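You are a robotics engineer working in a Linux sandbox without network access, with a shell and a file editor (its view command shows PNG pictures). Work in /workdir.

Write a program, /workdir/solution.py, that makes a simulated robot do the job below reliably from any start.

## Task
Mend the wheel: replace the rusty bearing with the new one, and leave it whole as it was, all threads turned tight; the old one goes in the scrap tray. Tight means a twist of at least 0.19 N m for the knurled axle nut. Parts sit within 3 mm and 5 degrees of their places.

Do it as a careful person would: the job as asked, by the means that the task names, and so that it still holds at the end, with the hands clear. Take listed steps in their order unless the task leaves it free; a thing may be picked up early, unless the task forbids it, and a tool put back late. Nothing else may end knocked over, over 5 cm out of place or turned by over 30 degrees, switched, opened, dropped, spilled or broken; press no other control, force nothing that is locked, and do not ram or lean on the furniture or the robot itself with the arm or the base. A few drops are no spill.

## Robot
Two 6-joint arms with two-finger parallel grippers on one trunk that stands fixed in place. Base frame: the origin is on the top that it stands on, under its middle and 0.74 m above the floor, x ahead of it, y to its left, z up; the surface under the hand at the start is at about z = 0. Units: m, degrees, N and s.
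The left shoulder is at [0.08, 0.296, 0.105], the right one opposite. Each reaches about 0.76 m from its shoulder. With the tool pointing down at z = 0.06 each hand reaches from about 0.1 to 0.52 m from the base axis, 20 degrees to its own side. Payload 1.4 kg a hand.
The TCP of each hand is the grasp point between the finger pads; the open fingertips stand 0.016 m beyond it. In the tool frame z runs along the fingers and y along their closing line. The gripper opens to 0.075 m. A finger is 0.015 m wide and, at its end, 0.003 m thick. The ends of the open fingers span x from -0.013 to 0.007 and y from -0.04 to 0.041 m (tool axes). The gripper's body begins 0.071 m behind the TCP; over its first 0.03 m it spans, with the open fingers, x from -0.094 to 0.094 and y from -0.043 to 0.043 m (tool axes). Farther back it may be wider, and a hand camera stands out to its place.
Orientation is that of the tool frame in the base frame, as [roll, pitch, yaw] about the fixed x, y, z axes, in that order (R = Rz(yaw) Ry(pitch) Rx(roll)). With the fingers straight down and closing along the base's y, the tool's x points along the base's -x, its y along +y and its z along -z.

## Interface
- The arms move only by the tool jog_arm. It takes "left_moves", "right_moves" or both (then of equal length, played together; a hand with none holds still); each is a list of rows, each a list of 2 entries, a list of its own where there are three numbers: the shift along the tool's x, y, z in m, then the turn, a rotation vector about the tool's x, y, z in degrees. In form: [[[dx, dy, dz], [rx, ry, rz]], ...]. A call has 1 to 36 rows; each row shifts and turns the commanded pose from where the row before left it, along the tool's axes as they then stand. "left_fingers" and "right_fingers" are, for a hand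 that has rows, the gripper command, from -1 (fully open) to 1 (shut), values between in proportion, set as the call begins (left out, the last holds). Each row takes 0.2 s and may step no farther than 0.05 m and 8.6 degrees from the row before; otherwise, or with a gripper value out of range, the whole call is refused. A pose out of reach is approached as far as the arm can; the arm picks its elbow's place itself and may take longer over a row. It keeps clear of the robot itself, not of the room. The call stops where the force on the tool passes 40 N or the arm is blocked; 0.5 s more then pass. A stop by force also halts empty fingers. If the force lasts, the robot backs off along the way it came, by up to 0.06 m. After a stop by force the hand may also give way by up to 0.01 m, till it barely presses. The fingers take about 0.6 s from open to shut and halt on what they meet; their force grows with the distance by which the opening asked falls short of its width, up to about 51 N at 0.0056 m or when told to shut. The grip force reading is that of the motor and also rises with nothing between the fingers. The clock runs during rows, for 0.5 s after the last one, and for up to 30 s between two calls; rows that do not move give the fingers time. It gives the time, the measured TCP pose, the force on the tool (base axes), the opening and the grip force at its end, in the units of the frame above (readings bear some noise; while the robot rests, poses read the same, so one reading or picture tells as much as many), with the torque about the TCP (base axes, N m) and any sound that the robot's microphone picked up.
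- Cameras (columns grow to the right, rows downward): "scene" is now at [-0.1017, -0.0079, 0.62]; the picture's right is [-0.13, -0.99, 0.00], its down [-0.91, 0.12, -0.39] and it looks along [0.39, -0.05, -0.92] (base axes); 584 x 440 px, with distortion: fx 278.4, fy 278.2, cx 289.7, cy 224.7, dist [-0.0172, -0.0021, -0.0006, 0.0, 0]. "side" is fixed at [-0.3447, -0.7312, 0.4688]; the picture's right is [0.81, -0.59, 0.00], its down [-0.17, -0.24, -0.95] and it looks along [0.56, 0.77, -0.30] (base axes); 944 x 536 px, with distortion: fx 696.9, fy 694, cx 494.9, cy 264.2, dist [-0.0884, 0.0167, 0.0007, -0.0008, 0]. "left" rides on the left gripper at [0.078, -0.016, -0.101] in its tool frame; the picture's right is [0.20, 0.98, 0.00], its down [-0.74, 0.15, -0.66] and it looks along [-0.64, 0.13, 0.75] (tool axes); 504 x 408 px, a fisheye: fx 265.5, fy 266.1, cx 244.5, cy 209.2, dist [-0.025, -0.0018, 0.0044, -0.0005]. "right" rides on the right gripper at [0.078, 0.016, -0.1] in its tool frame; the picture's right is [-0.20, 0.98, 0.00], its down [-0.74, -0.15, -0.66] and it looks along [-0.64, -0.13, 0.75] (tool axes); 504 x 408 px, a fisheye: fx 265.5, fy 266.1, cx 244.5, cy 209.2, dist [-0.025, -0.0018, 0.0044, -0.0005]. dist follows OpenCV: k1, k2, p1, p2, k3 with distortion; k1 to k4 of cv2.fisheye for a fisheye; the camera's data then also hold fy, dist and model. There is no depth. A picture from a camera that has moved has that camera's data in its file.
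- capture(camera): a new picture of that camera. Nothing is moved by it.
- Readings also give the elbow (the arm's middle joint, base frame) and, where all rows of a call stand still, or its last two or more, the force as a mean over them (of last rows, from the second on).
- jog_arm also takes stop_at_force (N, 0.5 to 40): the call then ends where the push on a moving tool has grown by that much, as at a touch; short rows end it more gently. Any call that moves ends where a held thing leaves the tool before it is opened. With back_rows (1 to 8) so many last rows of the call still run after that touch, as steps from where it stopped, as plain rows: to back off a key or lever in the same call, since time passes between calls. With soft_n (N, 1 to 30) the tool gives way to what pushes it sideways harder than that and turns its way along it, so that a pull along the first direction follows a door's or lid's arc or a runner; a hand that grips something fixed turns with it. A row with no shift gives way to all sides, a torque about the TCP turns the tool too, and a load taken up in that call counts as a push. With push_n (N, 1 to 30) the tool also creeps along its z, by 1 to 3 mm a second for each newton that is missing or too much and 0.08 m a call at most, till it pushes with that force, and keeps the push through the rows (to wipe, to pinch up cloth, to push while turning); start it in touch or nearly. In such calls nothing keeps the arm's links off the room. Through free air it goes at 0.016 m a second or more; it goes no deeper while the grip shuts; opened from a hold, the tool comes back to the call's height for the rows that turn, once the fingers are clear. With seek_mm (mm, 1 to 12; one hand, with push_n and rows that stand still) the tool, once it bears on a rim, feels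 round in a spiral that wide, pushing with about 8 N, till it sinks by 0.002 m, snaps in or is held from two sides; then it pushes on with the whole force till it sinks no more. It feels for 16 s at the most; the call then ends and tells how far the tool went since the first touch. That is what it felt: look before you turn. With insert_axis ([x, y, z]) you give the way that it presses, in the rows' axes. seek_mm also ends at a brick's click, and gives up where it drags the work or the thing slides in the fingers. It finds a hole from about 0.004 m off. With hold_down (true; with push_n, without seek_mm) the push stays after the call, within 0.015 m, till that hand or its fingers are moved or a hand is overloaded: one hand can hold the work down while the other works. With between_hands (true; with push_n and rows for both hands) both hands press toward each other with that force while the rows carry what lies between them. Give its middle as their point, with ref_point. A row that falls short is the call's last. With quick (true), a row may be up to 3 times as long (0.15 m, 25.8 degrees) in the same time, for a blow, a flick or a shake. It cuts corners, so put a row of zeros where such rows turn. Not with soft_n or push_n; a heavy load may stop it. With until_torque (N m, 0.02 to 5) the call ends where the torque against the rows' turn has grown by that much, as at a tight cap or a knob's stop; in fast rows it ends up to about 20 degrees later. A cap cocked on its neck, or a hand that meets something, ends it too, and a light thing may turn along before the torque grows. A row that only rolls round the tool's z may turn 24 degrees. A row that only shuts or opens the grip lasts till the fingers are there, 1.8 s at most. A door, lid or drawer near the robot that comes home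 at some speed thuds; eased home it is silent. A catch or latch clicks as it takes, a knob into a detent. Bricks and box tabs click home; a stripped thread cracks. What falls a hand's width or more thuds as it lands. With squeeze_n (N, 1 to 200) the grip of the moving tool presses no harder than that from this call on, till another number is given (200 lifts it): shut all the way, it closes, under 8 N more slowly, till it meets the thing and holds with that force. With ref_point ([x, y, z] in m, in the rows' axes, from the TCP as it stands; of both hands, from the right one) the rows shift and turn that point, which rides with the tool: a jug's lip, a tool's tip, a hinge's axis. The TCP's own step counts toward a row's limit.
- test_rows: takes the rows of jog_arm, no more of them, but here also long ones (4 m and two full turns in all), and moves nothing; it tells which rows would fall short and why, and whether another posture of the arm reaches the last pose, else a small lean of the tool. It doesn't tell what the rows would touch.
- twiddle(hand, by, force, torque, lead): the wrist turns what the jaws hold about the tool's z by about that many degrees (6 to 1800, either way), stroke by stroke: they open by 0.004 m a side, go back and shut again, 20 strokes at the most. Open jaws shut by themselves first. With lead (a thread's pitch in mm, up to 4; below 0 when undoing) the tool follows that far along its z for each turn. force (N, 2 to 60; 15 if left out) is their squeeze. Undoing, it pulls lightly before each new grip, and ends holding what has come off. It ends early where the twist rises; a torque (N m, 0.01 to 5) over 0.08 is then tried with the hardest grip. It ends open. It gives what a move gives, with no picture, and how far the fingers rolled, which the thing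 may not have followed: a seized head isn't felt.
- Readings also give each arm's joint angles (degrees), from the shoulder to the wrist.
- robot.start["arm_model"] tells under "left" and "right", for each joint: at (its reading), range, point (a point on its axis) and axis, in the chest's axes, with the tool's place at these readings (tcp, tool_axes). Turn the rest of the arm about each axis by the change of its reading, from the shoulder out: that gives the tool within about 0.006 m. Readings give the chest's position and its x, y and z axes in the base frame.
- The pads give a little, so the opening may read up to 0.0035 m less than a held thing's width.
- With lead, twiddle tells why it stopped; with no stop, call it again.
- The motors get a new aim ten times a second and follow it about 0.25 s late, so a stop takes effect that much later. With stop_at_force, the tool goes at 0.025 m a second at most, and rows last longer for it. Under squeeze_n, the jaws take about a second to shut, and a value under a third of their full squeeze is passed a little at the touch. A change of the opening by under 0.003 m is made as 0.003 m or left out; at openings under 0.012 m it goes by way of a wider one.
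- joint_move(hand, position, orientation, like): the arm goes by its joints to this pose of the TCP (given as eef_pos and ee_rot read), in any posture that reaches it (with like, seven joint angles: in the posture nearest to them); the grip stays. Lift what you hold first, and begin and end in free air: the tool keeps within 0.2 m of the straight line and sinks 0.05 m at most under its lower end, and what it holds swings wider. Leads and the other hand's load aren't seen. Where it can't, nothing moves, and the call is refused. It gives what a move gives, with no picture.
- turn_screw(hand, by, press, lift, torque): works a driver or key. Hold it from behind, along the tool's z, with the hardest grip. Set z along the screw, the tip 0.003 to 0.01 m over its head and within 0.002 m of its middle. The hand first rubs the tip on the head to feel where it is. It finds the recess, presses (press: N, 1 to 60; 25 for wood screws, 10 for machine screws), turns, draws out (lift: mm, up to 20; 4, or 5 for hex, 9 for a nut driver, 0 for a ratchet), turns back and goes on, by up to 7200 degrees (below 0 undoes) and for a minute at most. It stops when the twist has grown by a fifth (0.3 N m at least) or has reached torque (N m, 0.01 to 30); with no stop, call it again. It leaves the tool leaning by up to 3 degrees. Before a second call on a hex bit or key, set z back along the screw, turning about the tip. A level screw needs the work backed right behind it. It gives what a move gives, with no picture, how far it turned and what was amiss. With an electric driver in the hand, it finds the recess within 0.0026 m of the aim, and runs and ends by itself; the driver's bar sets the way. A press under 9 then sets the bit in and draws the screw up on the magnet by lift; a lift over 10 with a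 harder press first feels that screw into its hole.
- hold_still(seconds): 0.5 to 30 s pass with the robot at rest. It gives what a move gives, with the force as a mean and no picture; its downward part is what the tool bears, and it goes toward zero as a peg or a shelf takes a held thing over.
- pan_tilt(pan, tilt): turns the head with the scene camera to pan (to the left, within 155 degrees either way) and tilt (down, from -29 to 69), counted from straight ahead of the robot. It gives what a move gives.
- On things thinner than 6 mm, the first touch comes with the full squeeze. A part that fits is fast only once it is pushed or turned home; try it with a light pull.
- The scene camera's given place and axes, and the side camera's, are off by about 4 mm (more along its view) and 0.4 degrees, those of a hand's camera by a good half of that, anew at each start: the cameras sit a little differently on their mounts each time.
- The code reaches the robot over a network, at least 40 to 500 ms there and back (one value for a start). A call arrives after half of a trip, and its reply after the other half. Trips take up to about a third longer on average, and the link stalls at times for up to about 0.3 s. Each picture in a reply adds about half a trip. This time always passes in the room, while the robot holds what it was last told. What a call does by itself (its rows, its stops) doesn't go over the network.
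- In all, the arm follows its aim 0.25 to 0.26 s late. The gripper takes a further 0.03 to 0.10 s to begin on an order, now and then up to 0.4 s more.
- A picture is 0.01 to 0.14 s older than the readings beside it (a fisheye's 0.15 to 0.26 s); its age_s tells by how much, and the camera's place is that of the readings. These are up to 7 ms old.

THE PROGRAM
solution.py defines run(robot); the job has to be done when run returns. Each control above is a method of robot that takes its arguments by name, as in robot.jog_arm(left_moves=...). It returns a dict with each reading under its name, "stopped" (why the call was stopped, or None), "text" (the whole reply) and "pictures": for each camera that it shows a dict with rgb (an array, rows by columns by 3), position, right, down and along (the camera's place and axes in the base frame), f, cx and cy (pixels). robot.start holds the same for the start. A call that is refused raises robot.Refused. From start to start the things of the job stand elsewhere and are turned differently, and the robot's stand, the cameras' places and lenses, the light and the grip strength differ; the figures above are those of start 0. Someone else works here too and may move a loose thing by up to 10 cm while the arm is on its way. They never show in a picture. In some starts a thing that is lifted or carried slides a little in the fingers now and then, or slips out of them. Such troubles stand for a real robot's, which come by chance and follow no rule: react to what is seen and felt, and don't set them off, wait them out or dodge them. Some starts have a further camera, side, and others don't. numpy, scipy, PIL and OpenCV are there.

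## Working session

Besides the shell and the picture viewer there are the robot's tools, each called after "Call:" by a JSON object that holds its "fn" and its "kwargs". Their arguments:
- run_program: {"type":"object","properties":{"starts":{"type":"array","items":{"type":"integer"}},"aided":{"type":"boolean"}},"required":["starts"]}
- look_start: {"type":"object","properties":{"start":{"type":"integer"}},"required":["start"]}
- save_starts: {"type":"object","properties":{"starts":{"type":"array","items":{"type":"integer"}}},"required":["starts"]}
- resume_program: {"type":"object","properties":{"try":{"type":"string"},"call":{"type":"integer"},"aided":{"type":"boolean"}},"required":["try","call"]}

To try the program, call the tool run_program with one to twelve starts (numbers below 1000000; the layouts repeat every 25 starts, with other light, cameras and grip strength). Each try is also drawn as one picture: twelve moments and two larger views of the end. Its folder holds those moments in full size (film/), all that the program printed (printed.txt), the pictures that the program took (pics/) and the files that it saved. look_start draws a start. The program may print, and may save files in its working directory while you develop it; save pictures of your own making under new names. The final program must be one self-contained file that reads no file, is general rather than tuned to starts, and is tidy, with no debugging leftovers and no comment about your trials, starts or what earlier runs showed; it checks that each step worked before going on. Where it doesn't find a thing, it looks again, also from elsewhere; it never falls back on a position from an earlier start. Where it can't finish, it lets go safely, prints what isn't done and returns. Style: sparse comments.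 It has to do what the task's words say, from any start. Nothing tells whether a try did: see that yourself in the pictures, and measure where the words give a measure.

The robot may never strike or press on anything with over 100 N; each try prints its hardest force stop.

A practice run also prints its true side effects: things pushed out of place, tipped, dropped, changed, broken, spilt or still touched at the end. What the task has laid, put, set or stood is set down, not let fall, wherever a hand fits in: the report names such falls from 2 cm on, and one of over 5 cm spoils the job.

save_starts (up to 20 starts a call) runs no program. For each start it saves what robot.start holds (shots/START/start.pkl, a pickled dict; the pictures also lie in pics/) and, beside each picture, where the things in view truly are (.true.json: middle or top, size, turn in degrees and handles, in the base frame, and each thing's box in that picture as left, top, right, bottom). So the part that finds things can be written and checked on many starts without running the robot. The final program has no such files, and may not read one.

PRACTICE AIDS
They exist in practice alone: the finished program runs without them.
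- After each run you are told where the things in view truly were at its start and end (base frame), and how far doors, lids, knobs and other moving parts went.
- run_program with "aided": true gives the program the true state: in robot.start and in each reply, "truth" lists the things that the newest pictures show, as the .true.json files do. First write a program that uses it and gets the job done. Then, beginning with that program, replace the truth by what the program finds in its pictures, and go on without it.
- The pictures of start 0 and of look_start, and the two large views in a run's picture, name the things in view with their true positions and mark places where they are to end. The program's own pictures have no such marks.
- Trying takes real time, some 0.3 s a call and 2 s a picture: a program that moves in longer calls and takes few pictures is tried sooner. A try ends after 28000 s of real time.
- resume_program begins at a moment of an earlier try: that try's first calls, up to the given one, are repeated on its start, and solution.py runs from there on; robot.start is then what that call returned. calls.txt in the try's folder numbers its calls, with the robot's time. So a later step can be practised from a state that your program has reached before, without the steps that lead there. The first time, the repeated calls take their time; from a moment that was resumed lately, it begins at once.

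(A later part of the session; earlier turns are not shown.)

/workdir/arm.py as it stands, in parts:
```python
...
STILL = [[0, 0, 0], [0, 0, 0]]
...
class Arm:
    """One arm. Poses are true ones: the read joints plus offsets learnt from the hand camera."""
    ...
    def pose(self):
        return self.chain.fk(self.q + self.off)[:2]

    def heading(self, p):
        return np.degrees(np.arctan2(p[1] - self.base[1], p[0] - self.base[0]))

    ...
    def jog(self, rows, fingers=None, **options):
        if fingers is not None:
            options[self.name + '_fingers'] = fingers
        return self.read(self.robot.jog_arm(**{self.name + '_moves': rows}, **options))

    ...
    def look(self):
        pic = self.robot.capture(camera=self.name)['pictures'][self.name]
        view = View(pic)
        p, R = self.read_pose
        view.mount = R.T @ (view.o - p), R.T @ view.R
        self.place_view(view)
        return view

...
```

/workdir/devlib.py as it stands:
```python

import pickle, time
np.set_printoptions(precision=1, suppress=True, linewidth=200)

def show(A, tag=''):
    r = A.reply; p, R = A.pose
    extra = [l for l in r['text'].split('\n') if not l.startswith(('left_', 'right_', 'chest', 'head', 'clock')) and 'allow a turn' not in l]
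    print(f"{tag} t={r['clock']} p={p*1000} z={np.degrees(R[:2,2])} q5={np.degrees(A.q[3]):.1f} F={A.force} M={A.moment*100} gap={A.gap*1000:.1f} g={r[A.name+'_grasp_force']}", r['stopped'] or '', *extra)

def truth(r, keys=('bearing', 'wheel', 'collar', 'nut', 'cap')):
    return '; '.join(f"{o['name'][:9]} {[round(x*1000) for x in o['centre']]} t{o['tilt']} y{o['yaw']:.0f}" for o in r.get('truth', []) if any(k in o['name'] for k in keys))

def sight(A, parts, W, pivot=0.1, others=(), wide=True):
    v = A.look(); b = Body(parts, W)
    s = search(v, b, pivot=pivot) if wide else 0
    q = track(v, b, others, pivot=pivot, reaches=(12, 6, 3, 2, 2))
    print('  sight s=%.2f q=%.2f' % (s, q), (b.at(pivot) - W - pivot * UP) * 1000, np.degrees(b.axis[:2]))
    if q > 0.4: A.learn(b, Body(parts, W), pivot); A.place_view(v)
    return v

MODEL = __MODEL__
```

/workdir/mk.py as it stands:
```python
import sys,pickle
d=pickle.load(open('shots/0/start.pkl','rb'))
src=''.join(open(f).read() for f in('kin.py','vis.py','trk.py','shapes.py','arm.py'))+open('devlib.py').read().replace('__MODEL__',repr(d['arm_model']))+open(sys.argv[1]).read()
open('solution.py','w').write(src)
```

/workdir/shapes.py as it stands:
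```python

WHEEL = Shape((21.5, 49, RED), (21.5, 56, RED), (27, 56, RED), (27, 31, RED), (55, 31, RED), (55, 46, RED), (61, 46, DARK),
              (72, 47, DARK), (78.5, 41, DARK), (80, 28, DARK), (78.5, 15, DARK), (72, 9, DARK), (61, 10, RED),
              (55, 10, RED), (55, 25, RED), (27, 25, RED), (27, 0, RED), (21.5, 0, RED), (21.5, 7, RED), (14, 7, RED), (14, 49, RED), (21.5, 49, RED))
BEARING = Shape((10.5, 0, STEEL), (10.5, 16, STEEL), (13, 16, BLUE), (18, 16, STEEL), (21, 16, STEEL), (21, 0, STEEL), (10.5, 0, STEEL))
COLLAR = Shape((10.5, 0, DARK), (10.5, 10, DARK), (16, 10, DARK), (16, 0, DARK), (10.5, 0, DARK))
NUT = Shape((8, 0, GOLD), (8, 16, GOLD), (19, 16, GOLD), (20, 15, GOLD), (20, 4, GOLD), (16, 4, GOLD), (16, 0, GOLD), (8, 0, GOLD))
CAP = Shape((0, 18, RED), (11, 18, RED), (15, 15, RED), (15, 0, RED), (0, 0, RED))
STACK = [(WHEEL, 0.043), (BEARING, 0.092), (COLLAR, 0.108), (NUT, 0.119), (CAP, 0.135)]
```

View /workdir/m.png

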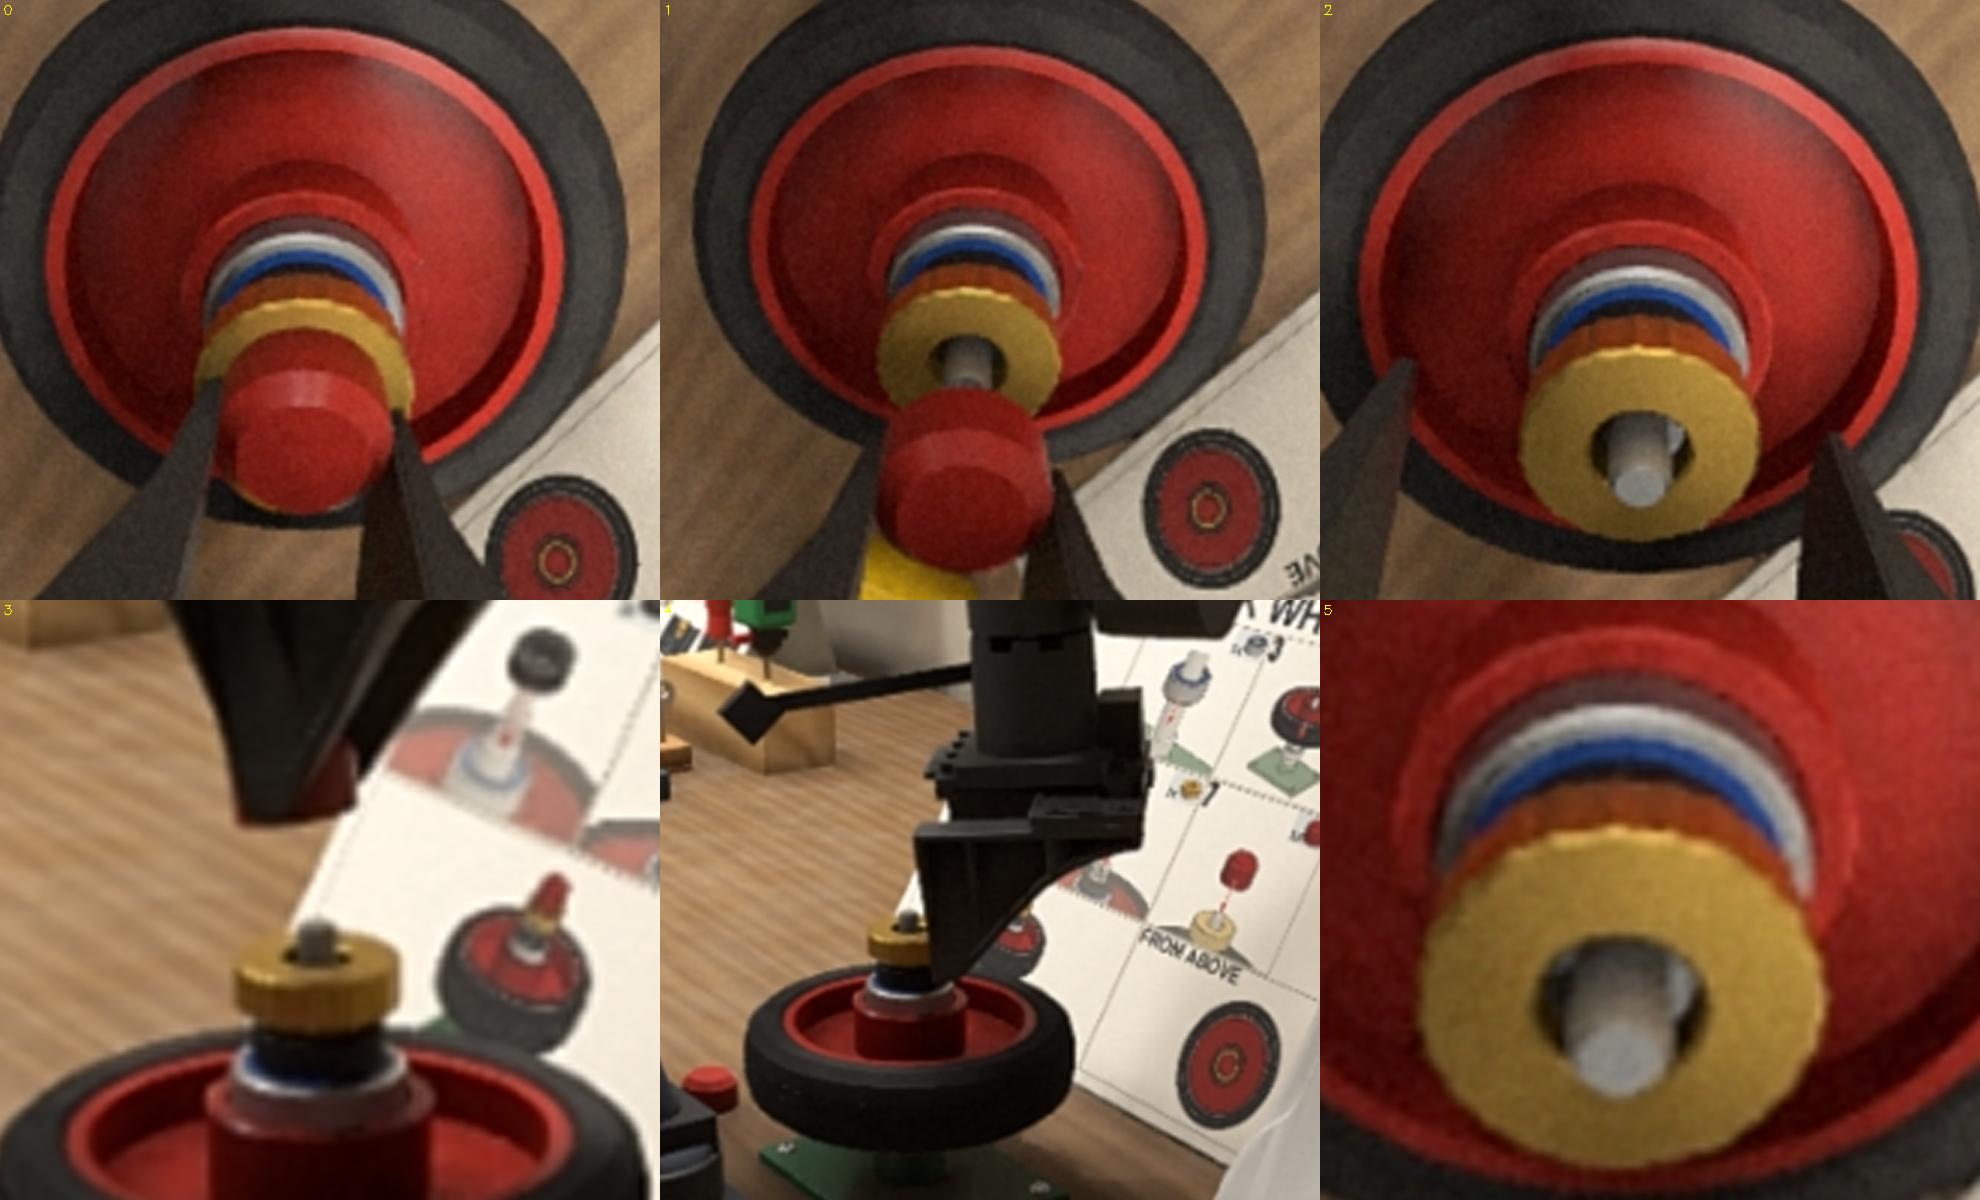

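```bash
cd /workdir; cat >> devlib.py <<'E'
def yawof(A):
    R=A.pose[1]; return np.degrees(np.arctan2(-R[1,0],-R[0,0]))
E
cat > e6.py <<'E'
def run(robot):
    L=Arm(robot,'left',MODEL['left'])
    L.off=np.radians([1.0704153863221102, 0.10611699694780033, 0.3799582792583954, -0.16956228406970644, 2.3358594074619803, -0.711706997022318]); L.cov*=0.05
    W=np.array([0.165,0.05,0]); az=L.heading(W); P=W+[0,0,0.139]
    L.jog([STILL]*4,fingers=1); show(L,'grip')
    y0=yawof(L)
    for i in range(14):
        # pure commanded roll
        L.jog([[[0,0,0],[0,0,-1.5]]]+[STILL]*2); show(L,'cmd %.1f yaw %.1f'%(1.5*(i+1),yawof(L)-y0))
        if i%2: print(truth(robot.capture(camera='side'),['knurl']))
    for i in range(3):
        L.jog([[[0,0,0],[0,0,-5]]]*3+[STILL]*2); show(L,'yaw %.1f'%(yawof(L)-y0))
        print(truth(robot.capture(camera='side'),['knurl']))
    L.look()
    for i in range(3):
        L.jog([[[0,0,0],[0,0,5]]]*3+[STILL]*2); show(L,'yaw %.1f'%(yawof(L)-y0))
    for i in range(14):
        L.jog([[[0,0,0],[0,0,2]]]+[STILL]*2); show(L,'back cmd %.1f yaw %.1f'%(21-2*(i+1),yawof(L)-y0))
        if i%2: print(truth(robot.capture(camera='side'),['knurl']))
E
python3 mk.py e6.py
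```

```text
(no output)
```

Call:
{"fn": "resume_program", "kwargs": {"try": "006_start0", "call": 56, "aided": true}}

```text
start 0: the program ran to its end; ended at 118 s after 53 calls; force stops 0; side effects: axle nut is still touched; picture: runs/008_start0/film.png
truly, at the start (base frame, m): bearing middle [0.041, -0.127, 0.008], turned -161.0 degrees; sack truck wheel middle [0.165, 0.05, 0.071], turned -90.0 degrees; bearing middle [0.165, 0.05, 0.1], turned -90.0 degrees; spacer collar middle [0.165, 0.05, 0.113], turned -90.0 degrees; knurled axle nut middle [0.165, 0.05, 0.127], turned -90.0 degrees; hub cap middle [0.165, 0.05, 0.144], turned -90.0 degrees; scrap tray inside top [0.26, -0.22, 0.004], turned -90.0 degrees; leaflet middle [0.398, 0.096, 0.133], turned -91.0 degrees; scrap tray middle [0.26, -0.22, 0.018], turned -90.0 degrees; deadbolt middle [0.665, -0.01, 0.01], turned -11.0 degrees
truly, at the end (base frame, m): bearing middle [0.041, -0.127, 0.008], turned -161.0 degrees; sack truck wheel middle [0.165, 0.05, 0.071], turned -90.0 degrees; bearing middle [0.165, 0.05, 0.1], turned -90.0 degrees; spacer collar middle [0.165, 0.05, 0.113], turned -90.0 degrees; knurled axle nut middle [0.165, 0.05, 0.127], turned -86.0 degrees; hub cap middle [0.13, 0.192, 0.009], turned -91.0 degrees; scrap tray inside top [0.26, -0.22, 0.004], turned -90.0 degrees; scrap tray middle [0.26, -0.22, 0.018], turned -90.0 degrees; leaflet middle [0.398, 0.096, 0.133], turned -91.0 degrees; deadbolt middle [0.665, -0.01, 0.01], turned -11.0 degrees
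65.0 t=94.2 p=[166.8  53.1 138.1] z=[1.4 0.9] q5=78.9 F=[ 5.3 -3.6  3.3] M=[  0.  15. -11.] gap=38.9 g=50.5 
knurled a [165, 50, 127] t0 y-25
yaw 53.1 t=96.2 p=[166.7  52.9 138. ] z=[ 1.6 -0.4] q5=77.9 F=[-1.4  2.5 -0.4] M=[59. -3.  8.] gap=38.6 g=50.7 
yaw 37.6 t=97.8 p=[166.7  52.3 138.2] z=[ 1.1 -0.3] q5=78.3 F=[-2.1  8.1  0.2] M=[-15.  -4.  11.] gap=38.6 g=50.3 
yaw 22.9 t=99.4 p=[166.4  52.  138.4] z=[ 1.2 -0.8] q5=78.1 F=[-0.2  7.4  0. ] M=[-3. 13. 20.] gap=38.6 g=50.7 
back cmd 19.0 yaw 21.0 t=100.7 p=[166.4  51.8 138.5] z=[ 1.  -0.7] q5=78.2 F=[-1.5  8.1  1.5] M=[-22.  -7.  20.] gap=38.6 g=50.4 
back cmd 17.0 yaw 19.4 t=101.9 p=[166.5  51.6 138.5] z=[ 1.1 -0.9] q5=78.1 F=[ 0.4  5.8 -0.4] M=[ 3. 10. 22.] gap=38.6 g=50.3 
knurled a [165, 50, 127] t0 y-69
back cmd 15.0 yaw 17.4 t=103.2 p=[166.4  51.8 138.6] z=[ 1.  -0.8] q5=78.2 F=[ 0.   6.9 -0.1] M=[-14.  14.  23.] gap=38.6 g=50.4 
back cmd 13.0 yaw 15.5 t=104.5 p=[166.4  51.6 138.5] z=[ 1.  -0.9] q5=78.1 F=[ 0.4  7.9 -0.7] M=[-30.  17.  25.] gap=38.6 g=50.4 
knurled a [165, 50, 127] t0 y-73
back cmd 11.0 yaw 13.8 t=105.9 p=[166.3  51.6 138.5] z=[ 1.  -0.9] q5=78.2 F=[-0.9  8.3  0.4] M=[-29.  17.  33.] gap=38.6 g=50.7 
back cmd 9.0 yaw 11.8 t=107.1 p=[166.3  51.6 138.7] z=[ 1.  -0.8] q5=78.3 F=[-0.1  9.  -0.4] M=[-27.  17.  27.] gap=38.6 g=50.1 
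knurled a [165, 50, 127] t0 y-77
back cmd 7.0 yaw 9.9 t=108.5 p=[166.2  51.4 138.7] z=[ 0.9 -0.8] q5=78.4 F=[-0.7  7.3  0.5] M=[-26.  15.  34.] gap=38.6 g=50.0 
back cmd 5.0 yaw 8.2 t=109.7 p=[166.4  51.2 138.7] z=[ 1.  -0.9] q5=78.2 F=[ 1.2  5.8 -0.4] M=[-10.   8.  37.] gap=38.6 g=49.9 
knurled a [165, 50, 127] t0 y-80
back cmd 3.0 yaw 5.9 t=111.1 p=[166.2  51.5 138.8] z=[ 1.  -0.8] q5=78.3 F=[-0.2  6.7 -0.8] M=[-12.   6.  33.] gap=38.4 g=49.0 
back cmd 1.0 yaw 3.1 t=112.3 p=[166.1  51.6 138.9] z=[ 1.  -0.8] q5=78.4 F=[-0.4  7.7  0. ] M=[-9.  9. 21.] gap=38.2 g=47.4 
knurled a [165, 50, 127] t0 y-81
back cmd -1.0 yaw 2.1 t=113.7 p=[166.3  51.2 139. ] z=[ 1.  -0.8] q5=78.4 F=[0.5 5.4 0.7] M=[ 7. 11. 28.] gap=38.2 g=46.9 
back cmd -3.0 yaw 0.5 t=114.9 p=[166.3  51.1 139. ] z=[ 0.9 -0.8] q5=78.4 F=[-1.   5.4 -0.1] M=[-9.  1. 35.] gap=37.9 g=47.1 
knurled a [165, 50, 127] t0 y-82
back cmd -5.0 yaw -1.3 t=116.3 p=[166.2  51.1 139.1] z=[ 0.9 -0.8] q5=78.5 F=[0.2 5.1 0.5] M=[-15.   1.  43.] gap=37.9 g=47.1 
back cmd -7.0 yaw -3.2 t=117.5 p=[166.2  51.1 139. ] z=[ 0.9 -0.8] q5=78.4 F=[0.  4.6 0.4] M=[ -5. -10.  40.] gap=37.9 g=46.9 
knurled a [165, 50, 127] t0 y-86
```

```bash
cd /workdir && ls && cat mk.py kin.py vis.py
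```

```text
an1.py
an2.py
arm.py
devlib.py
dv.py
e2.py
e3.py
e4.py
e5.py
e6.py
kin.py
lst.py
m.png
m2.png
mk.py
mont.py
obs.pkl
pics
runs
shapes.py
shots
solution.py
start0
trk.py
vis.py
import sys,pickle
d=pickle.load(open('shots/0/start.pkl','rb'))
src=''.join(open(f).read() for f in('kin.py','vis.py','trk.py','shapes.py','arm.py'))+open('devlib.py').read().replace('__MODEL__',repr(d['arm_model']))+open(sys.argv[1]).read()
open('solution.py','w').write(src)
import numpy as np
from scipy.spatial.transform import Rotation as Rot

def rotv(v):
    return Rot.from_rotvec(v).as_matrix()

def logr(R):
    return Rot.from_matrix(R).as_rotvec()

class Chain:
    def __init__(self, model, chest):
        self.idx = [i for i, a in enumerate(model['axis']) if np.linalg.norm(a) > 0.5]
        self.at = np.radians(np.array(model['at'])[self.idx])
        self.lim = np.radians(np.array(model['range'])[self.idx])
        self.pt = np.array(model['point'])[self.idx] + chest
        ax = np.array(model['axis'])[self.idx]
        self.ax = ax / np.linalg.norm(ax, axis=1)[:, None]
        self.tcp = np.array(model['tcp']) + chest
        self.R0 = Rot.from_matrix(np.array(model['tool_axes']).T).as_matrix()
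        self.K = [np.cross(np.eye(3), a) for a in self.ax]

    def fk(self, q):
        R, t, pts, axs = np.eye(3), np.zeros(3), [], []
        for p, a, K, d in zip(self.pt, self.ax, self.K, q - self.at):
            pts.append(R @ p + t)
            axs.append(R @ a)
            S = np.eye(3) + np.sin(d) * K + (1 - np.cos(d)) * K @ K
            t = t + R @ (p - S @ p)
            R = R @ S
        p = R @ self.tcp + t
        pts, axs = np.array(pts), np.array(axs)
        return p, R @ self.R0, np.vstack([np.cross(axs, p - pts).T, axs.T]), pts

    def ik(self, p, R, q=None, margin=0.0, off=0.0):
        if q is None:
            d = p - self.pt[0]
            q = np.radians([0, 10, 105, 55, 90, 0])
            q[0] = np.arctan2(d[1], d[0]) * self.ax[0][2]
        lo, hi = self.lim[:, 0] + np.radians(margin), self.lim[:, 1] - np.radians(margin)
        for _ in range(60):
            pp, RR, J, _ = self.fk(q + off)
            e = np.r_[p - pp, 0.2 * logr(R @ RR.T)]
            if np.linalg.norm(e) < 1e-5:
                break
            J = J * np.array([1, 1, 1, .2, .2, .2])[:, None]
            dq = np.linalg.solve(J.T @ J + 1e-4 * np.eye(6), J.T @ e)
            q = np.clip(q + dq * min(1, 0.4 / max(np.abs(dq).max(), 1e-9)), lo, hi)
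        return q, np.linalg.norm(e)

def tool(yaw, tilt=0.0):
    """yaw: heading of the tool's -x; tilt > 0 swings the fingers toward that heading."""
    return Rot.from_euler('ZY', [yaw, 180 - tilt], degrees=True).as_matrix()

import cv2
from scipy.ndimage import map_coordinates

UP = np.array([0.0, 0.0, 1.0])


def unit(v):
    return v / np.linalg.norm(v, axis=-1, keepdims=True)


def frame(axis):
    x = unit(np.cross([0.0, 1.0, 0.0], axis) if abs(axis[1]) < 0.9 else np.cross(axis, UP))
    return np.column_stack([x, np.cross(axis, x), axis])


class View:
    def __init__(self, pic):
        self.rgb = cv2.GaussianBlur(np.asarray(pic['rgb'], np.float32), (0, 0), 0.6)
        self.o = np.array(pic['position'], float)
        self.R = Rot.from_matrix(np.column_stack([pic['right'], pic['down'], pic['along']])).as_matrix()
        self.f = np.array([pic['f'], pic.get('fy', pic['f'])])
        self.c = np.array([pic['cx'], pic['cy']])
        self.k = np.r_[pic.get('dist', []), np.zeros(5)][:5]
        self.fisheye = pic.get('model') == 'fisheye'

    def _distort(self, x):
        k = self.k
        r2 = (x ** 2).sum(-1, keepdims=True)
        if self.fisheye:
            return x * (1 + r2 * (k[0] + r2 * (k[1] + r2 * (k[2] + r2 * k[3]))))
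        r2 = np.minimum(r2, 3.0)
        p = k[[3, 2]]
        return x * (1 + r2 * (k[0] + r2 * (k[1] + r2 * k[4])) + 2 * (x @ p)[..., None]) + r2 * p

    def project(self, P):
        X = (P - self.o) @ self.R
        if self.fisheye:
            r = np.linalg.norm(X[..., :2], axis=-1, keepdims=True) + 1e-12
            x = X[..., :2] / r * np.minimum(np.arctan2(r, X[..., 2:]), 1.6)
        else:
            x = X[..., :2] / np.maximum(X[..., 2:], 1e-3)
        return self._distort(x) * self.f + self.c

    def rays(self, uv):
        y = (np.asarray(uv, float) - self.c) / self.f
        x = y
        for _ in range(6):
            x = x + y - self._distort(x)
        if self.fisheye:
            t = np.linalg.norm(x, axis=-1, keepdims=True) + 1e-12
            d = np.concatenate([x * np.sin(t) / t, np.cos(t)], -1)
        else:
            d = unit(np.concatenate([x, np.ones_like(x[..., :1])], -1))
        return d @ self.R.T

    def on_plane(self, uv, z):
        d = self.rays(uv)
        return self.o + d * ((z - self.o[2]) / d[..., 2:])

    def sample(self, img, uv):
        uv = uv.astype(np.float32)
        return cv2.remap(img, uv[..., 0], uv[..., 1], cv2.INTER_LINEAR, borderMode=cv2.BORDER_REPLICATE)

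    def usable(self, uv):
        h, w = self.rgb.shape[:2]
        ok = (uv > 3).all(-1) & (uv < [w - 4, h - 4]).all(-1)
        if self.fisheye:
            ok &= np.linalg.norm((uv - self.c) / self.f, axis=-1) < 0.95
        return ok

    def likeness(self):
        if not hasattr(self, 'like'):
            self.like = materials(self.rgb)
        return self.like
```

```bash
cd /workdir && cat trk.py shapes.py arm.py devlib.py
```

```text
RED, DARK, STEEL, BLUE, GOLD, GREEN, RUST, NONE = range(8)


class Shape:
    """A turned part: its outline as (radius, height, material) in mm, height from its foot."""

    def __init__(self, *outline):
        pts = np.array(outline, float)
        self.a, self.b = pts[:-1, :2] / 1000, pts[1:, :2] / 1000
        self.mat = pts[:-1, 2].astype(int)
        self.radius, self.height = self.a.max(0)

    def cast(self, o, d):
        (r0, z0), (r1, z1) = self.a.T, self.b.T
        flat = np.abs(z1 - z0) < 1e-9
        k = (r1 - r0) / np.where(flat, 1, z1 - z0)
        dz = np.where(np.abs(d[:, 2:]) < 1e-9, 1e-9, d[:, 2:])
        dd, od, oo = (d[:, :2] ** 2).sum(1, keepdims=True), d[:, :2] @ o[:2, None], o[:2] @ o[:2]
        m = r0 + k * (o[2] - z0)
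        A, B, C = dd - (k * dz) ** 2, od - m * k * dz, oo - m * m
        with np.errstate(invalid='ignore', divide='ignore'):
            root = np.sqrt(B * B - A * C)
            best = np.full(A.shape, np.inf)
            for t in ((-B - root) / A, (-B + root) / A):
                z = o[2] + t * dz
                best = np.where(~flat & (t > 0) & ((z - z0) * (z - z1) <= 0), np.minimum(best, t), best)
            t = (z0 - o[2]) / dz
            r = np.sqrt(oo + 2 * t * od + t * t * dd)
            best = np.where(flat & (t > 0) & ((r - r0) * (r - r1) <= 0), t, best)
        return best.min(1), self.mat[best.argmin(1)]

    def contour(self, eye, spacing):
        """Points and tangents of all circles and of the flanks' outlines as seen from eye."""
        P, T = [], []
        for (r0, z0), (r1, z1) in zip(self.a, self.b):
            if r0 > 0:
                a = np.linspace(0, 2 * np.pi, int(np.clip(2 * np.pi * r0 / spacing, 16, 120)), endpoint=False)
                P.append(np.c_[r0 * np.cos(a), r0 * np.sin(a), np.full(len(a), z0)])
                T.append(np.c_[-np.sin(a), np.cos(a), 0 * a])
            if abs(z1 - z0) > 0.002:
                c = (r0 + (r1 - r0) / (z1 - z0) * (eye[2] - z0)) / np.hypot(eye[0], eye[1])
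                for side in (-1, 1) if abs(c) < 1 else ():
                    a = np.arctan2(eye[1], eye[0]) + side * np.arccos(c)
                    p0, p1 = (np.array([r * np.cos(a), r * np.sin(a), z]) for r, z in ((r0, z0), (r1, z1)))
                    n = int(abs(z1 - z0) / spacing) + 1
                    P.append(p0 + (p1 - p0) * ((np.arange(n) + 0.5) / n)[:, None])
                    T.append(np.tile(unit(p1 - p0), (n, 1)))
        return np.vstack(P), np.vstack(T)


class Body:
    """Parts stacked on one axis: (shape, height of its foot) each."""

    def __init__(self, parts, o, axis=UP):
        self.parts, self.o, self.axis = parts, np.array(o, float), np.array(axis, float)

    def at(self, z):
        return self.o + z * self.axis

    def cast(self, eye, d):
        F = frame(self.axis)
        hits = [s.cast((eye - self.at(z)) @ F, d @ F) for s, z in self.parts]
        t, m = np.array([h[0] for h in hits]), np.array([h[1] for h in hits])
        return t.min(0), m[t.argmin(0), np.arange(len(d))]

    def contour(self, eye, spacing):
        F = frame(self.axis)
        out = [(s.contour((eye - self.at(z)) @ F, spacing), z) for s, z in self.parts]
        return (np.vstack([P @ F.T + self.at(z) for (P, _), z in out]), np.vstack([T @ F.T for (_, T), _ in out]))


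def ramp(x, lo, hi):
    return np.clip((x - lo) / (hi - lo), 0, 1)


def materials(rgb):
    r, g, b = np.moveaxis(rgb + 6, -1, 0)
    u, v, top = np.log(r / g), np.log(b / g), rgb.max(-1)
    grey = ramp(np.abs(u - 0.05), 0.3, 0.15) * ramp(np.abs(v + 0.05), 0.35, 0.2)
    maps = [
        ramp(u + np.minimum(v, 0), 0.12, 0.45),
        ramp(top, 120, 60) * ramp(u, 0.5, 0.2) * ramp(v - u, 0.6, 0.3),
        ramp(top, 60, 120) * grey,
        ramp(v - u, 0.1, 0.5),
        ramp(v, -0.5, -0.8) * ramp(u + v, 0.1, -0.2),
        ramp(u, -0.05, -0.3) * ramp(v, 0.1, -0.1),
        ramp(u, 0.3, 0.5) * ramp(v, -0.2, -0.4),
        0 * u]
    return np.stack(maps, -1)


def scene_cast(view, bodies, uv):
    d = view.rays(uv)
    t, m = np.full(len(d), np.inf), np.full(len(d), NONE)
    for b in bodies:
        tb, mb = b.cast(view.o, d)
        m, t = np.where(tb < t, mb, m), np.minimum(t, tb)
    return t, m


def edges(view, body, others=(), spacing=3.0):
    """Visible borders between materials: their points, normals in the picture and the materials on both sides."""
    scale = np.linalg.norm(body.at(body.parts[-1][1]) - view.o) / view.f[0]
    P, T = body.contour(view.o, spacing * scale)
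    uv = view.project(P)
    n = unit(view.project(P + 1e-4 * T) - uv + 1e-12)[:, ::-1] * [1, -1]
    keep = view.usable(uv)
    P, uv, n = P[keep], uv[keep], n[keep]
    bodies = [body, *others]
    (ta, a), (tb, b) = (scene_cast(view, bodies, uv + s * n) for s in (-0.15, 0.15))
    dist = np.linalg.norm(P - view.o, axis=1)
    keep = (a != b) & (np.minimum(ta, tb) > dist - 0.004)
    P, uv, n, a, b = (x[keep] for x in (P, uv, n, a, b))
    keep = (scene_cast(view, bodies, uv - 2 * n)[1] == a) & (scene_cast(view, bodies, uv + 2 * n)[1] == b)
    return [x[keep] for x in (P, n, a, b)]


def find_edges(view, uv, n, a, b, reach):
    """Offset along each normal to the best step from material a to b, and how clear it is."""
    t = np.arange(-reach - 3, reach + 3.25, 0.5)
    col = view.sample(view.rgb, uv[:, None] + t[:, None] * n[:, None])
    like, row = materials(col), np.arange(len(uv))
    side = like[row, :, a] - like[row, :, b]
    k = np.arange(6, len(t) - 6)
    step = sum(side[:, k - s] - side[:, k + s] for s in (2, 3, 4)) / 3
    step = step / np.where((a == NONE) | (b == NONE), 1, 1.5)[:, None]
    root = np.sqrt(col + 4)
    grad = np.linalg.norm(root[:, 2:] - root[:, :-2], axis=2)
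    score = np.maximum(step, 0) * np.sqrt(grad[:, k - 1]) * (1 - 0.5 * (t[k] / reach) ** 2)
    best = score.argmax(1)
    i = k[best]
    near = i[:, None] + np.arange(-4, 5)
    prof = col[row[:, None], near]
    jump = prof[:, -1] - prof[:, 0]
    slope = np.maximum((np.diff(prof, axis=1) * jump[:, None]).sum(2), 0) ** 2 + 1e-9
    offset = t[i] + slope @ (np.arange(-3.5, 4) * 0.5) / slope.sum(1)
    return offset, ramp(step[row, best], 0.1, 0.5) * ramp(np.linalg.norm(jump, axis=1), 8, 25)


def track(view, body, others=(), reaches=(24, 12, 6, 3, 2), pivot=0.0, loose=0.02, lean=6.0):
    """Fits the body's place and axis to the picture; returns the share of its edges that were found."""
    o0, axis0 = body.at(pivot), body.axis
    F = frame(axis0)[:, :2]
    for reach in reaches:
        P, n, a, b = edges(view, body, others)
        if len(P) < 12:
            return 0.0
        uv = view.project(P)
        offset, clear = find_edges(view, uv, n, a, b, reach)
        arm = P - body.at(pivot)
        moves = [np.tile(e, (len(P), 1)) for e in np.eye(3)] + [np.cross(w, arm) for w in F.T]
        J = np.column_stack([((view.project(P + 1e-5 * m) - uv) * n).sum(1) / 1e-5 for m in moves])
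        prior = 1 / np.r_[np.broadcast_to(loose, 3), [np.radians(lean)] * 2] ** 2
        drift = np.r_[body.at(pivot) - o0, np.cross(axis0, body.axis) @ F]
        x = np.zeros(5)
        for scale in np.geomspace(reach, max(0.4, reach / 8), 8):
            w = clear / (1 + ((offset - J @ x) / scale) ** 2) ** 2 / max(1, scale) ** 2
            x = np.linalg.solve(J.T @ (J * w[:, None]) + np.diag(prior), J.T @ (w * offset) - prior * drift)
        centre = body.at(pivot) + x[:3]
        body.axis = unit(rotv(F @ x[3:]) @ body.axis)
        body.o = centre - pivot * body.axis
    view.last = (P, uv, n, a, b, offset, clear, offset - J @ x)
    return float(np.mean(clear * (np.abs(offset - J @ x) < 1.0)))


def search(view, body, others=(), span=75, pivot=0.0, depths=(0.92, 1.0, 1.08)):
    """Slides the body across the picture to where its borders match best; returns that match."""
    like = view.likeness()
    h, w = like.shape[:2]
    grid = np.arange(-span, span + 1, 2.0)
    shifts = np.stack(np.meshgrid(grid, grid), -1).reshape(-1, 2)
    centre, best = body.at(pivot), (-1, None)
    for depth in depths:
        c = view.o + (centre - view.o) * depth
        P, n, a, b = edges(view, Body(body.parts, c - pivot * body.axis, body.axis), others, spacing=5.0)
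        if len(P) < 8:
            continue
        uv, score = view.project(P), 0
        for s in (-1, 1):
            ij = np.rint(uv + s * 2.2 * n + shifts[:, None]).astype(int)
            x, y = np.clip(ij[..., 0], 0, w - 1), np.clip(ij[..., 1], 0, h - 1)
            score = score + s * (like[y, x, b] - like[y, x, a])
        score = np.clip(score, -0.3, 1).mean(1)
        if score.max() > best[0]:
            best = score.max(), view.o + view.rays(view.project(c) + shifts[score.argmax()]) * np.linalg.norm(c - view.o)
    if best[1] is not None:
        body.o = best[1] - pivot * body.axis
    return float(best[0])

WHEEL = Shape((21.5, 49, RED), (21.5, 56, RED), (27, 56, RED), (27, 31, RED), (55, 31, RED), (55, 46, RED), (61, 46, DARK),
              (72, 47, DARK), (78.5, 41, DARK), (80, 28, DARK), (78.5, 15, DARK), (72, 9, DARK), (61, 10, RED),
              (55, 10, RED), (55, 25, RED), (27, 25, RED), (27, 0, RED), (21.5, 0, RED), (21.5, 7, RED), (14, 7, RED), (14, 49, RED), (21.5, 49, RED))
BEARING = Shape((10.5, 0, STEEL), (10.5, 16, STEEL), (13, 16, BLUE), (18, 16, STEEL), (21, 16, STEEL), (21, 0, STEEL), (10.5, 0, STEEL))
COLLAR = Shape((10.5, 0, DARK), (10.5, 10, DARK), (16, 10, DARK), (16, 0, DARK), (10.5, 0, DARK))
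NUT = Shape((8, 0, GOLD), (8, 16, GOLD), (19, 16, GOLD), (20, 15, GOLD), (20, 4, GOLD), (16, 4, GOLD), (16, 0, GOLD), (8, 0, GOLD))
CAP = Shape((0, 18, RED), (11, 18, RED), (15, 15, RED), (15, 0, RED), (0, 0, RED))
STACK = [(WHEEL, 0.043), (BEARING, 0.092), (COLLAR, 0.108), (NUT, 0.119), (CAP, 0.135)]

LEAD_UP = np.radians([0.28, 0.6, 0.55, 0.6, 0.38, 0.38])
LEAD_DOWN = np.radians([0.3, 0.6, 0.85, 0.6, 0.45, 0.42])
STILL = [[0, 0, 0], [0, 0, 0]]


class Trouble(Exception):
    pass


class Arm:
    """One arm. Poses are true ones: the read joints plus offsets learnt from the hand camera."""

    def __init__(self, robot, name, model):
        self.robot, self.name = robot, name
        self.chain = Chain(model, np.array(robot.start['chest position']))
        self.base = self.chain.pt[0]
        self.off = np.radians([0, 1.0, 0.5, 1.5, 0, 0])
        self.cov = np.diag(np.radians([2.5, 1.2, 1.2, 2.5, 2.0, 2.0]) ** 2)
        self.read(robot.start)
        self.aim, self.seen_at = self.q.copy(), self.q.copy()

    def read(self, reply):
        n = self.name
        self.reply = reply
        joints = np.radians(np.array(reply[n + '_joint angles'])[self.chain.idx])
        R = Rot.from_euler('xyz', reply[n + '_ee_rot'], degrees=True).as_matrix()
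        self.read_pose = np.array(reply[n + '_eef_pos']), R
        self.q = self.chain.ik(*self.read_pose, joints, margin=-5)[0]
        self.force, self.moment = np.array(reply[n + '_contact_force']), np.array(reply[n + '_moment'])
        self.gap = reply[n + '_finger_gap']
        return reply

    @property
    def pose(self):
        return self.chain.fk(self.q + self.off)[:2]

    def heading(self, p):
        return np.degrees(np.arctan2(p[1] - self.base[1], p[0] - self.base[0]))

    def solve(self, p, R, seed=None, margin=1.0):
        q, miss = self.chain.ik(p, R, self.q if seed is None else seed, margin, self.off)
        return q, miss

    def jog(self, rows, fingers=None, **options):
        if fingers is not None:
            options[self.name + '_fingers'] = fingers
        return self.read(self.robot.jog_arm(**{self.name + '_moves': rows}, **options))

    def drive(self, path, rest=2, **options):
        """Follows joint positions, each aim leading by the joint's friction."""
        rows, way, last = [], np.zeros(6), self.q.copy()
        p0, R0 = self.chain.fk(self.aim)[:2]
        for q in path:
            step = q - last
            moving = np.abs(step) > np.radians(0.025)
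            way, last = np.where(moving, np.sign(step), way), np.where(moving, q, last)
            self.aim = np.where(moving, q + np.where(step > 0, LEAD_UP, -LEAD_DOWN), self.aim)
            self.aim = np.clip(self.aim, *self.chain.lim.T)
            p, R = self.chain.fk(self.aim)[:2]
            rows.append([(R0.T @ (p - p0)).tolist(), np.degrees(logr(R0.T @ R)).tolist()])
            p0, R0 = p, R
        rows += [STILL] * rest
        before = self.q
        for i in range(0, len(rows), 36):
            reply = self.jog(rows[i:i + 36], **options)
            if reply['stopped']:
                break
        moved = (way != 0) & (np.abs(self.q - before) > np.radians(0.05))
        self.aim = np.where(moved, self.q + np.where(way > 0, LEAD_UP, -LEAD_DOWN), self.aim)
        self.aim = np.clip(self.aim, self.q - LEAD_DOWN, self.q + LEAD_UP)
        return reply

    def path(self, *goals, step=0.025):
        """Joint positions along straight lines through the goal poses, easing off at the end."""
        (p0, R0), q, out = self.pose, self.q, []
        for i, (p, R) in enumerate(goals):
            w = logr(R0.T @ R)
            n = max(1, int(np.ceil(max(np.linalg.norm(p - p0) / step, np.degrees(np.linalg.norm(w)) / 5))))
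            shares = list(np.arange(1, n + 1) / n)
            if i == len(goals) - 1 and n > 1:
                shares[-1:] = [1 - 0.5 / n, 1 - 0.2 / n, 1 - 0.05 / n, 1]
            for s in shares:
                q, miss = self.solve(p0 + s * (p - p0), R0 @ rotv(s * w), q)
                out.append(q)
            p0, R0 = p, R
        return out

    def move(self, *goals, step=0.025, **options):
        return self.drive(self.path(*goals, step=step), **options)

    def settle(self, p, R, tol=0.0004, tries=6):
        for _ in range(tries):
            here, axes = self.pose
            d = p - here
            if np.hypot(d[0], d[1]) < tol and abs(d[2]) < 2 * tol and np.linalg.norm(logr(axes.T @ R)) < 25 * tol:
                return True
            self.move((p, R))
        return False

    def look(self):
        pic = self.robot.capture(camera=self.name)['pictures'][self.name]
        view = View(pic)
        p, R = self.read_pose
        view.mount = R.T @ (view.o - p), R.T @ view.R
        self.place_view(view)
        return view

    def place_view(self, view):
        p, R = self.pose
        view.o, view.R = p + R @ view.mount[0], R @ view.mount[1]

    def learn(self, seen, known, pivot, noise=(0.0002, 0.0002, 0.0002, 0.004, 0.004)):
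        """Updates the joint offsets so that a body seen by the hand camera comes to lie where it is known to be."""
        gone = np.degrees(np.abs(self.q - self.seen_at))
        self.cov = self.cov + np.diag(np.radians(0.05 + 0.1 * np.tanh(gone) + 0.008 * gone.max()) ** 2)
        self.seen_at = self.q.copy()
        p, R = self.pose
        point, axis = R.T @ (seen.at(pivot) - p), R.T @ seen.axis
        start = self.off.copy()
        for _ in range(3):
            p, R, J, _ = self.chain.fk(self.q + self.off)
            H = np.vstack([J[:3] + np.cross(J[3:].T, R @ point).T, np.cross(J[3:].T, R @ axis).T[:2]])
            e = np.r_[known.at(pivot) - p - R @ point, (known.axis - R @ axis)[:2]]
            K = self.cov @ H.T @ np.linalg.inv(H @ self.cov @ H.T + np.diag(np.square(noise)))
            self.off = start + K @ (e + H @ (self.off - start))
        self.cov = (np.eye(6) - K @ H) @ self.cov

import pickle, time
np.set_printoptions(precision=1, suppress=True, linewidth=200)

def show(A, tag=''):
    r = A.reply; p, R = A.pose
    extra = [l for l in r['text'].split('\n') if not l.startswith(('left_', 'right_', 'chest', 'head', 'clock')) and 'allow a turn' not in l]
    print(f"{tag} t={r['clock']} p={p*1000} z={np.degrees(R[:2,2])} q5={np.degrees(A.q[3]):.1f} F={A.force} M={A.moment*100} gap={A.gap*1000:.1f} g={r[A.name+'_grasp_force']}", r['stopped'] or '', *extra)

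def truth(r, keys=('bearing', 'wheel', 'collar', 'nut', 'cap')):
    return '; '.join(f"{o['name'][:9]} {[round(x*1000) for x in o['centre']]} t{o['tilt']} y{o['yaw']:.0f}" for o in r.get('truth', []) if any(k in o['name'] for k in keys))

def sight(A, parts, W, pivot=0.1, others=(), wide=True):
    v = A.look(); b = Body(parts, W)
    s = search(v, b, pivot=pivot) if wide else 0
    q = track(v, b, others, pivot=pivot, reaches=(12, 6, 3, 2, 2))
    print('  sight s=%.2f q=%.2f' % (s, q), (b.at(pivot) - W - pivot * UP) * 1000, np.degrees(b.axis[:2]))
    if q > 0.4: A.learn(b, Body(parts, W), pivot); A.place_view(v)
    return v

MODEL = __MODEL__
def yawof(A):
    R=A.pose[1]; return np.degrees(np.arctan2(-R[1,0],-R[0,0]))
```

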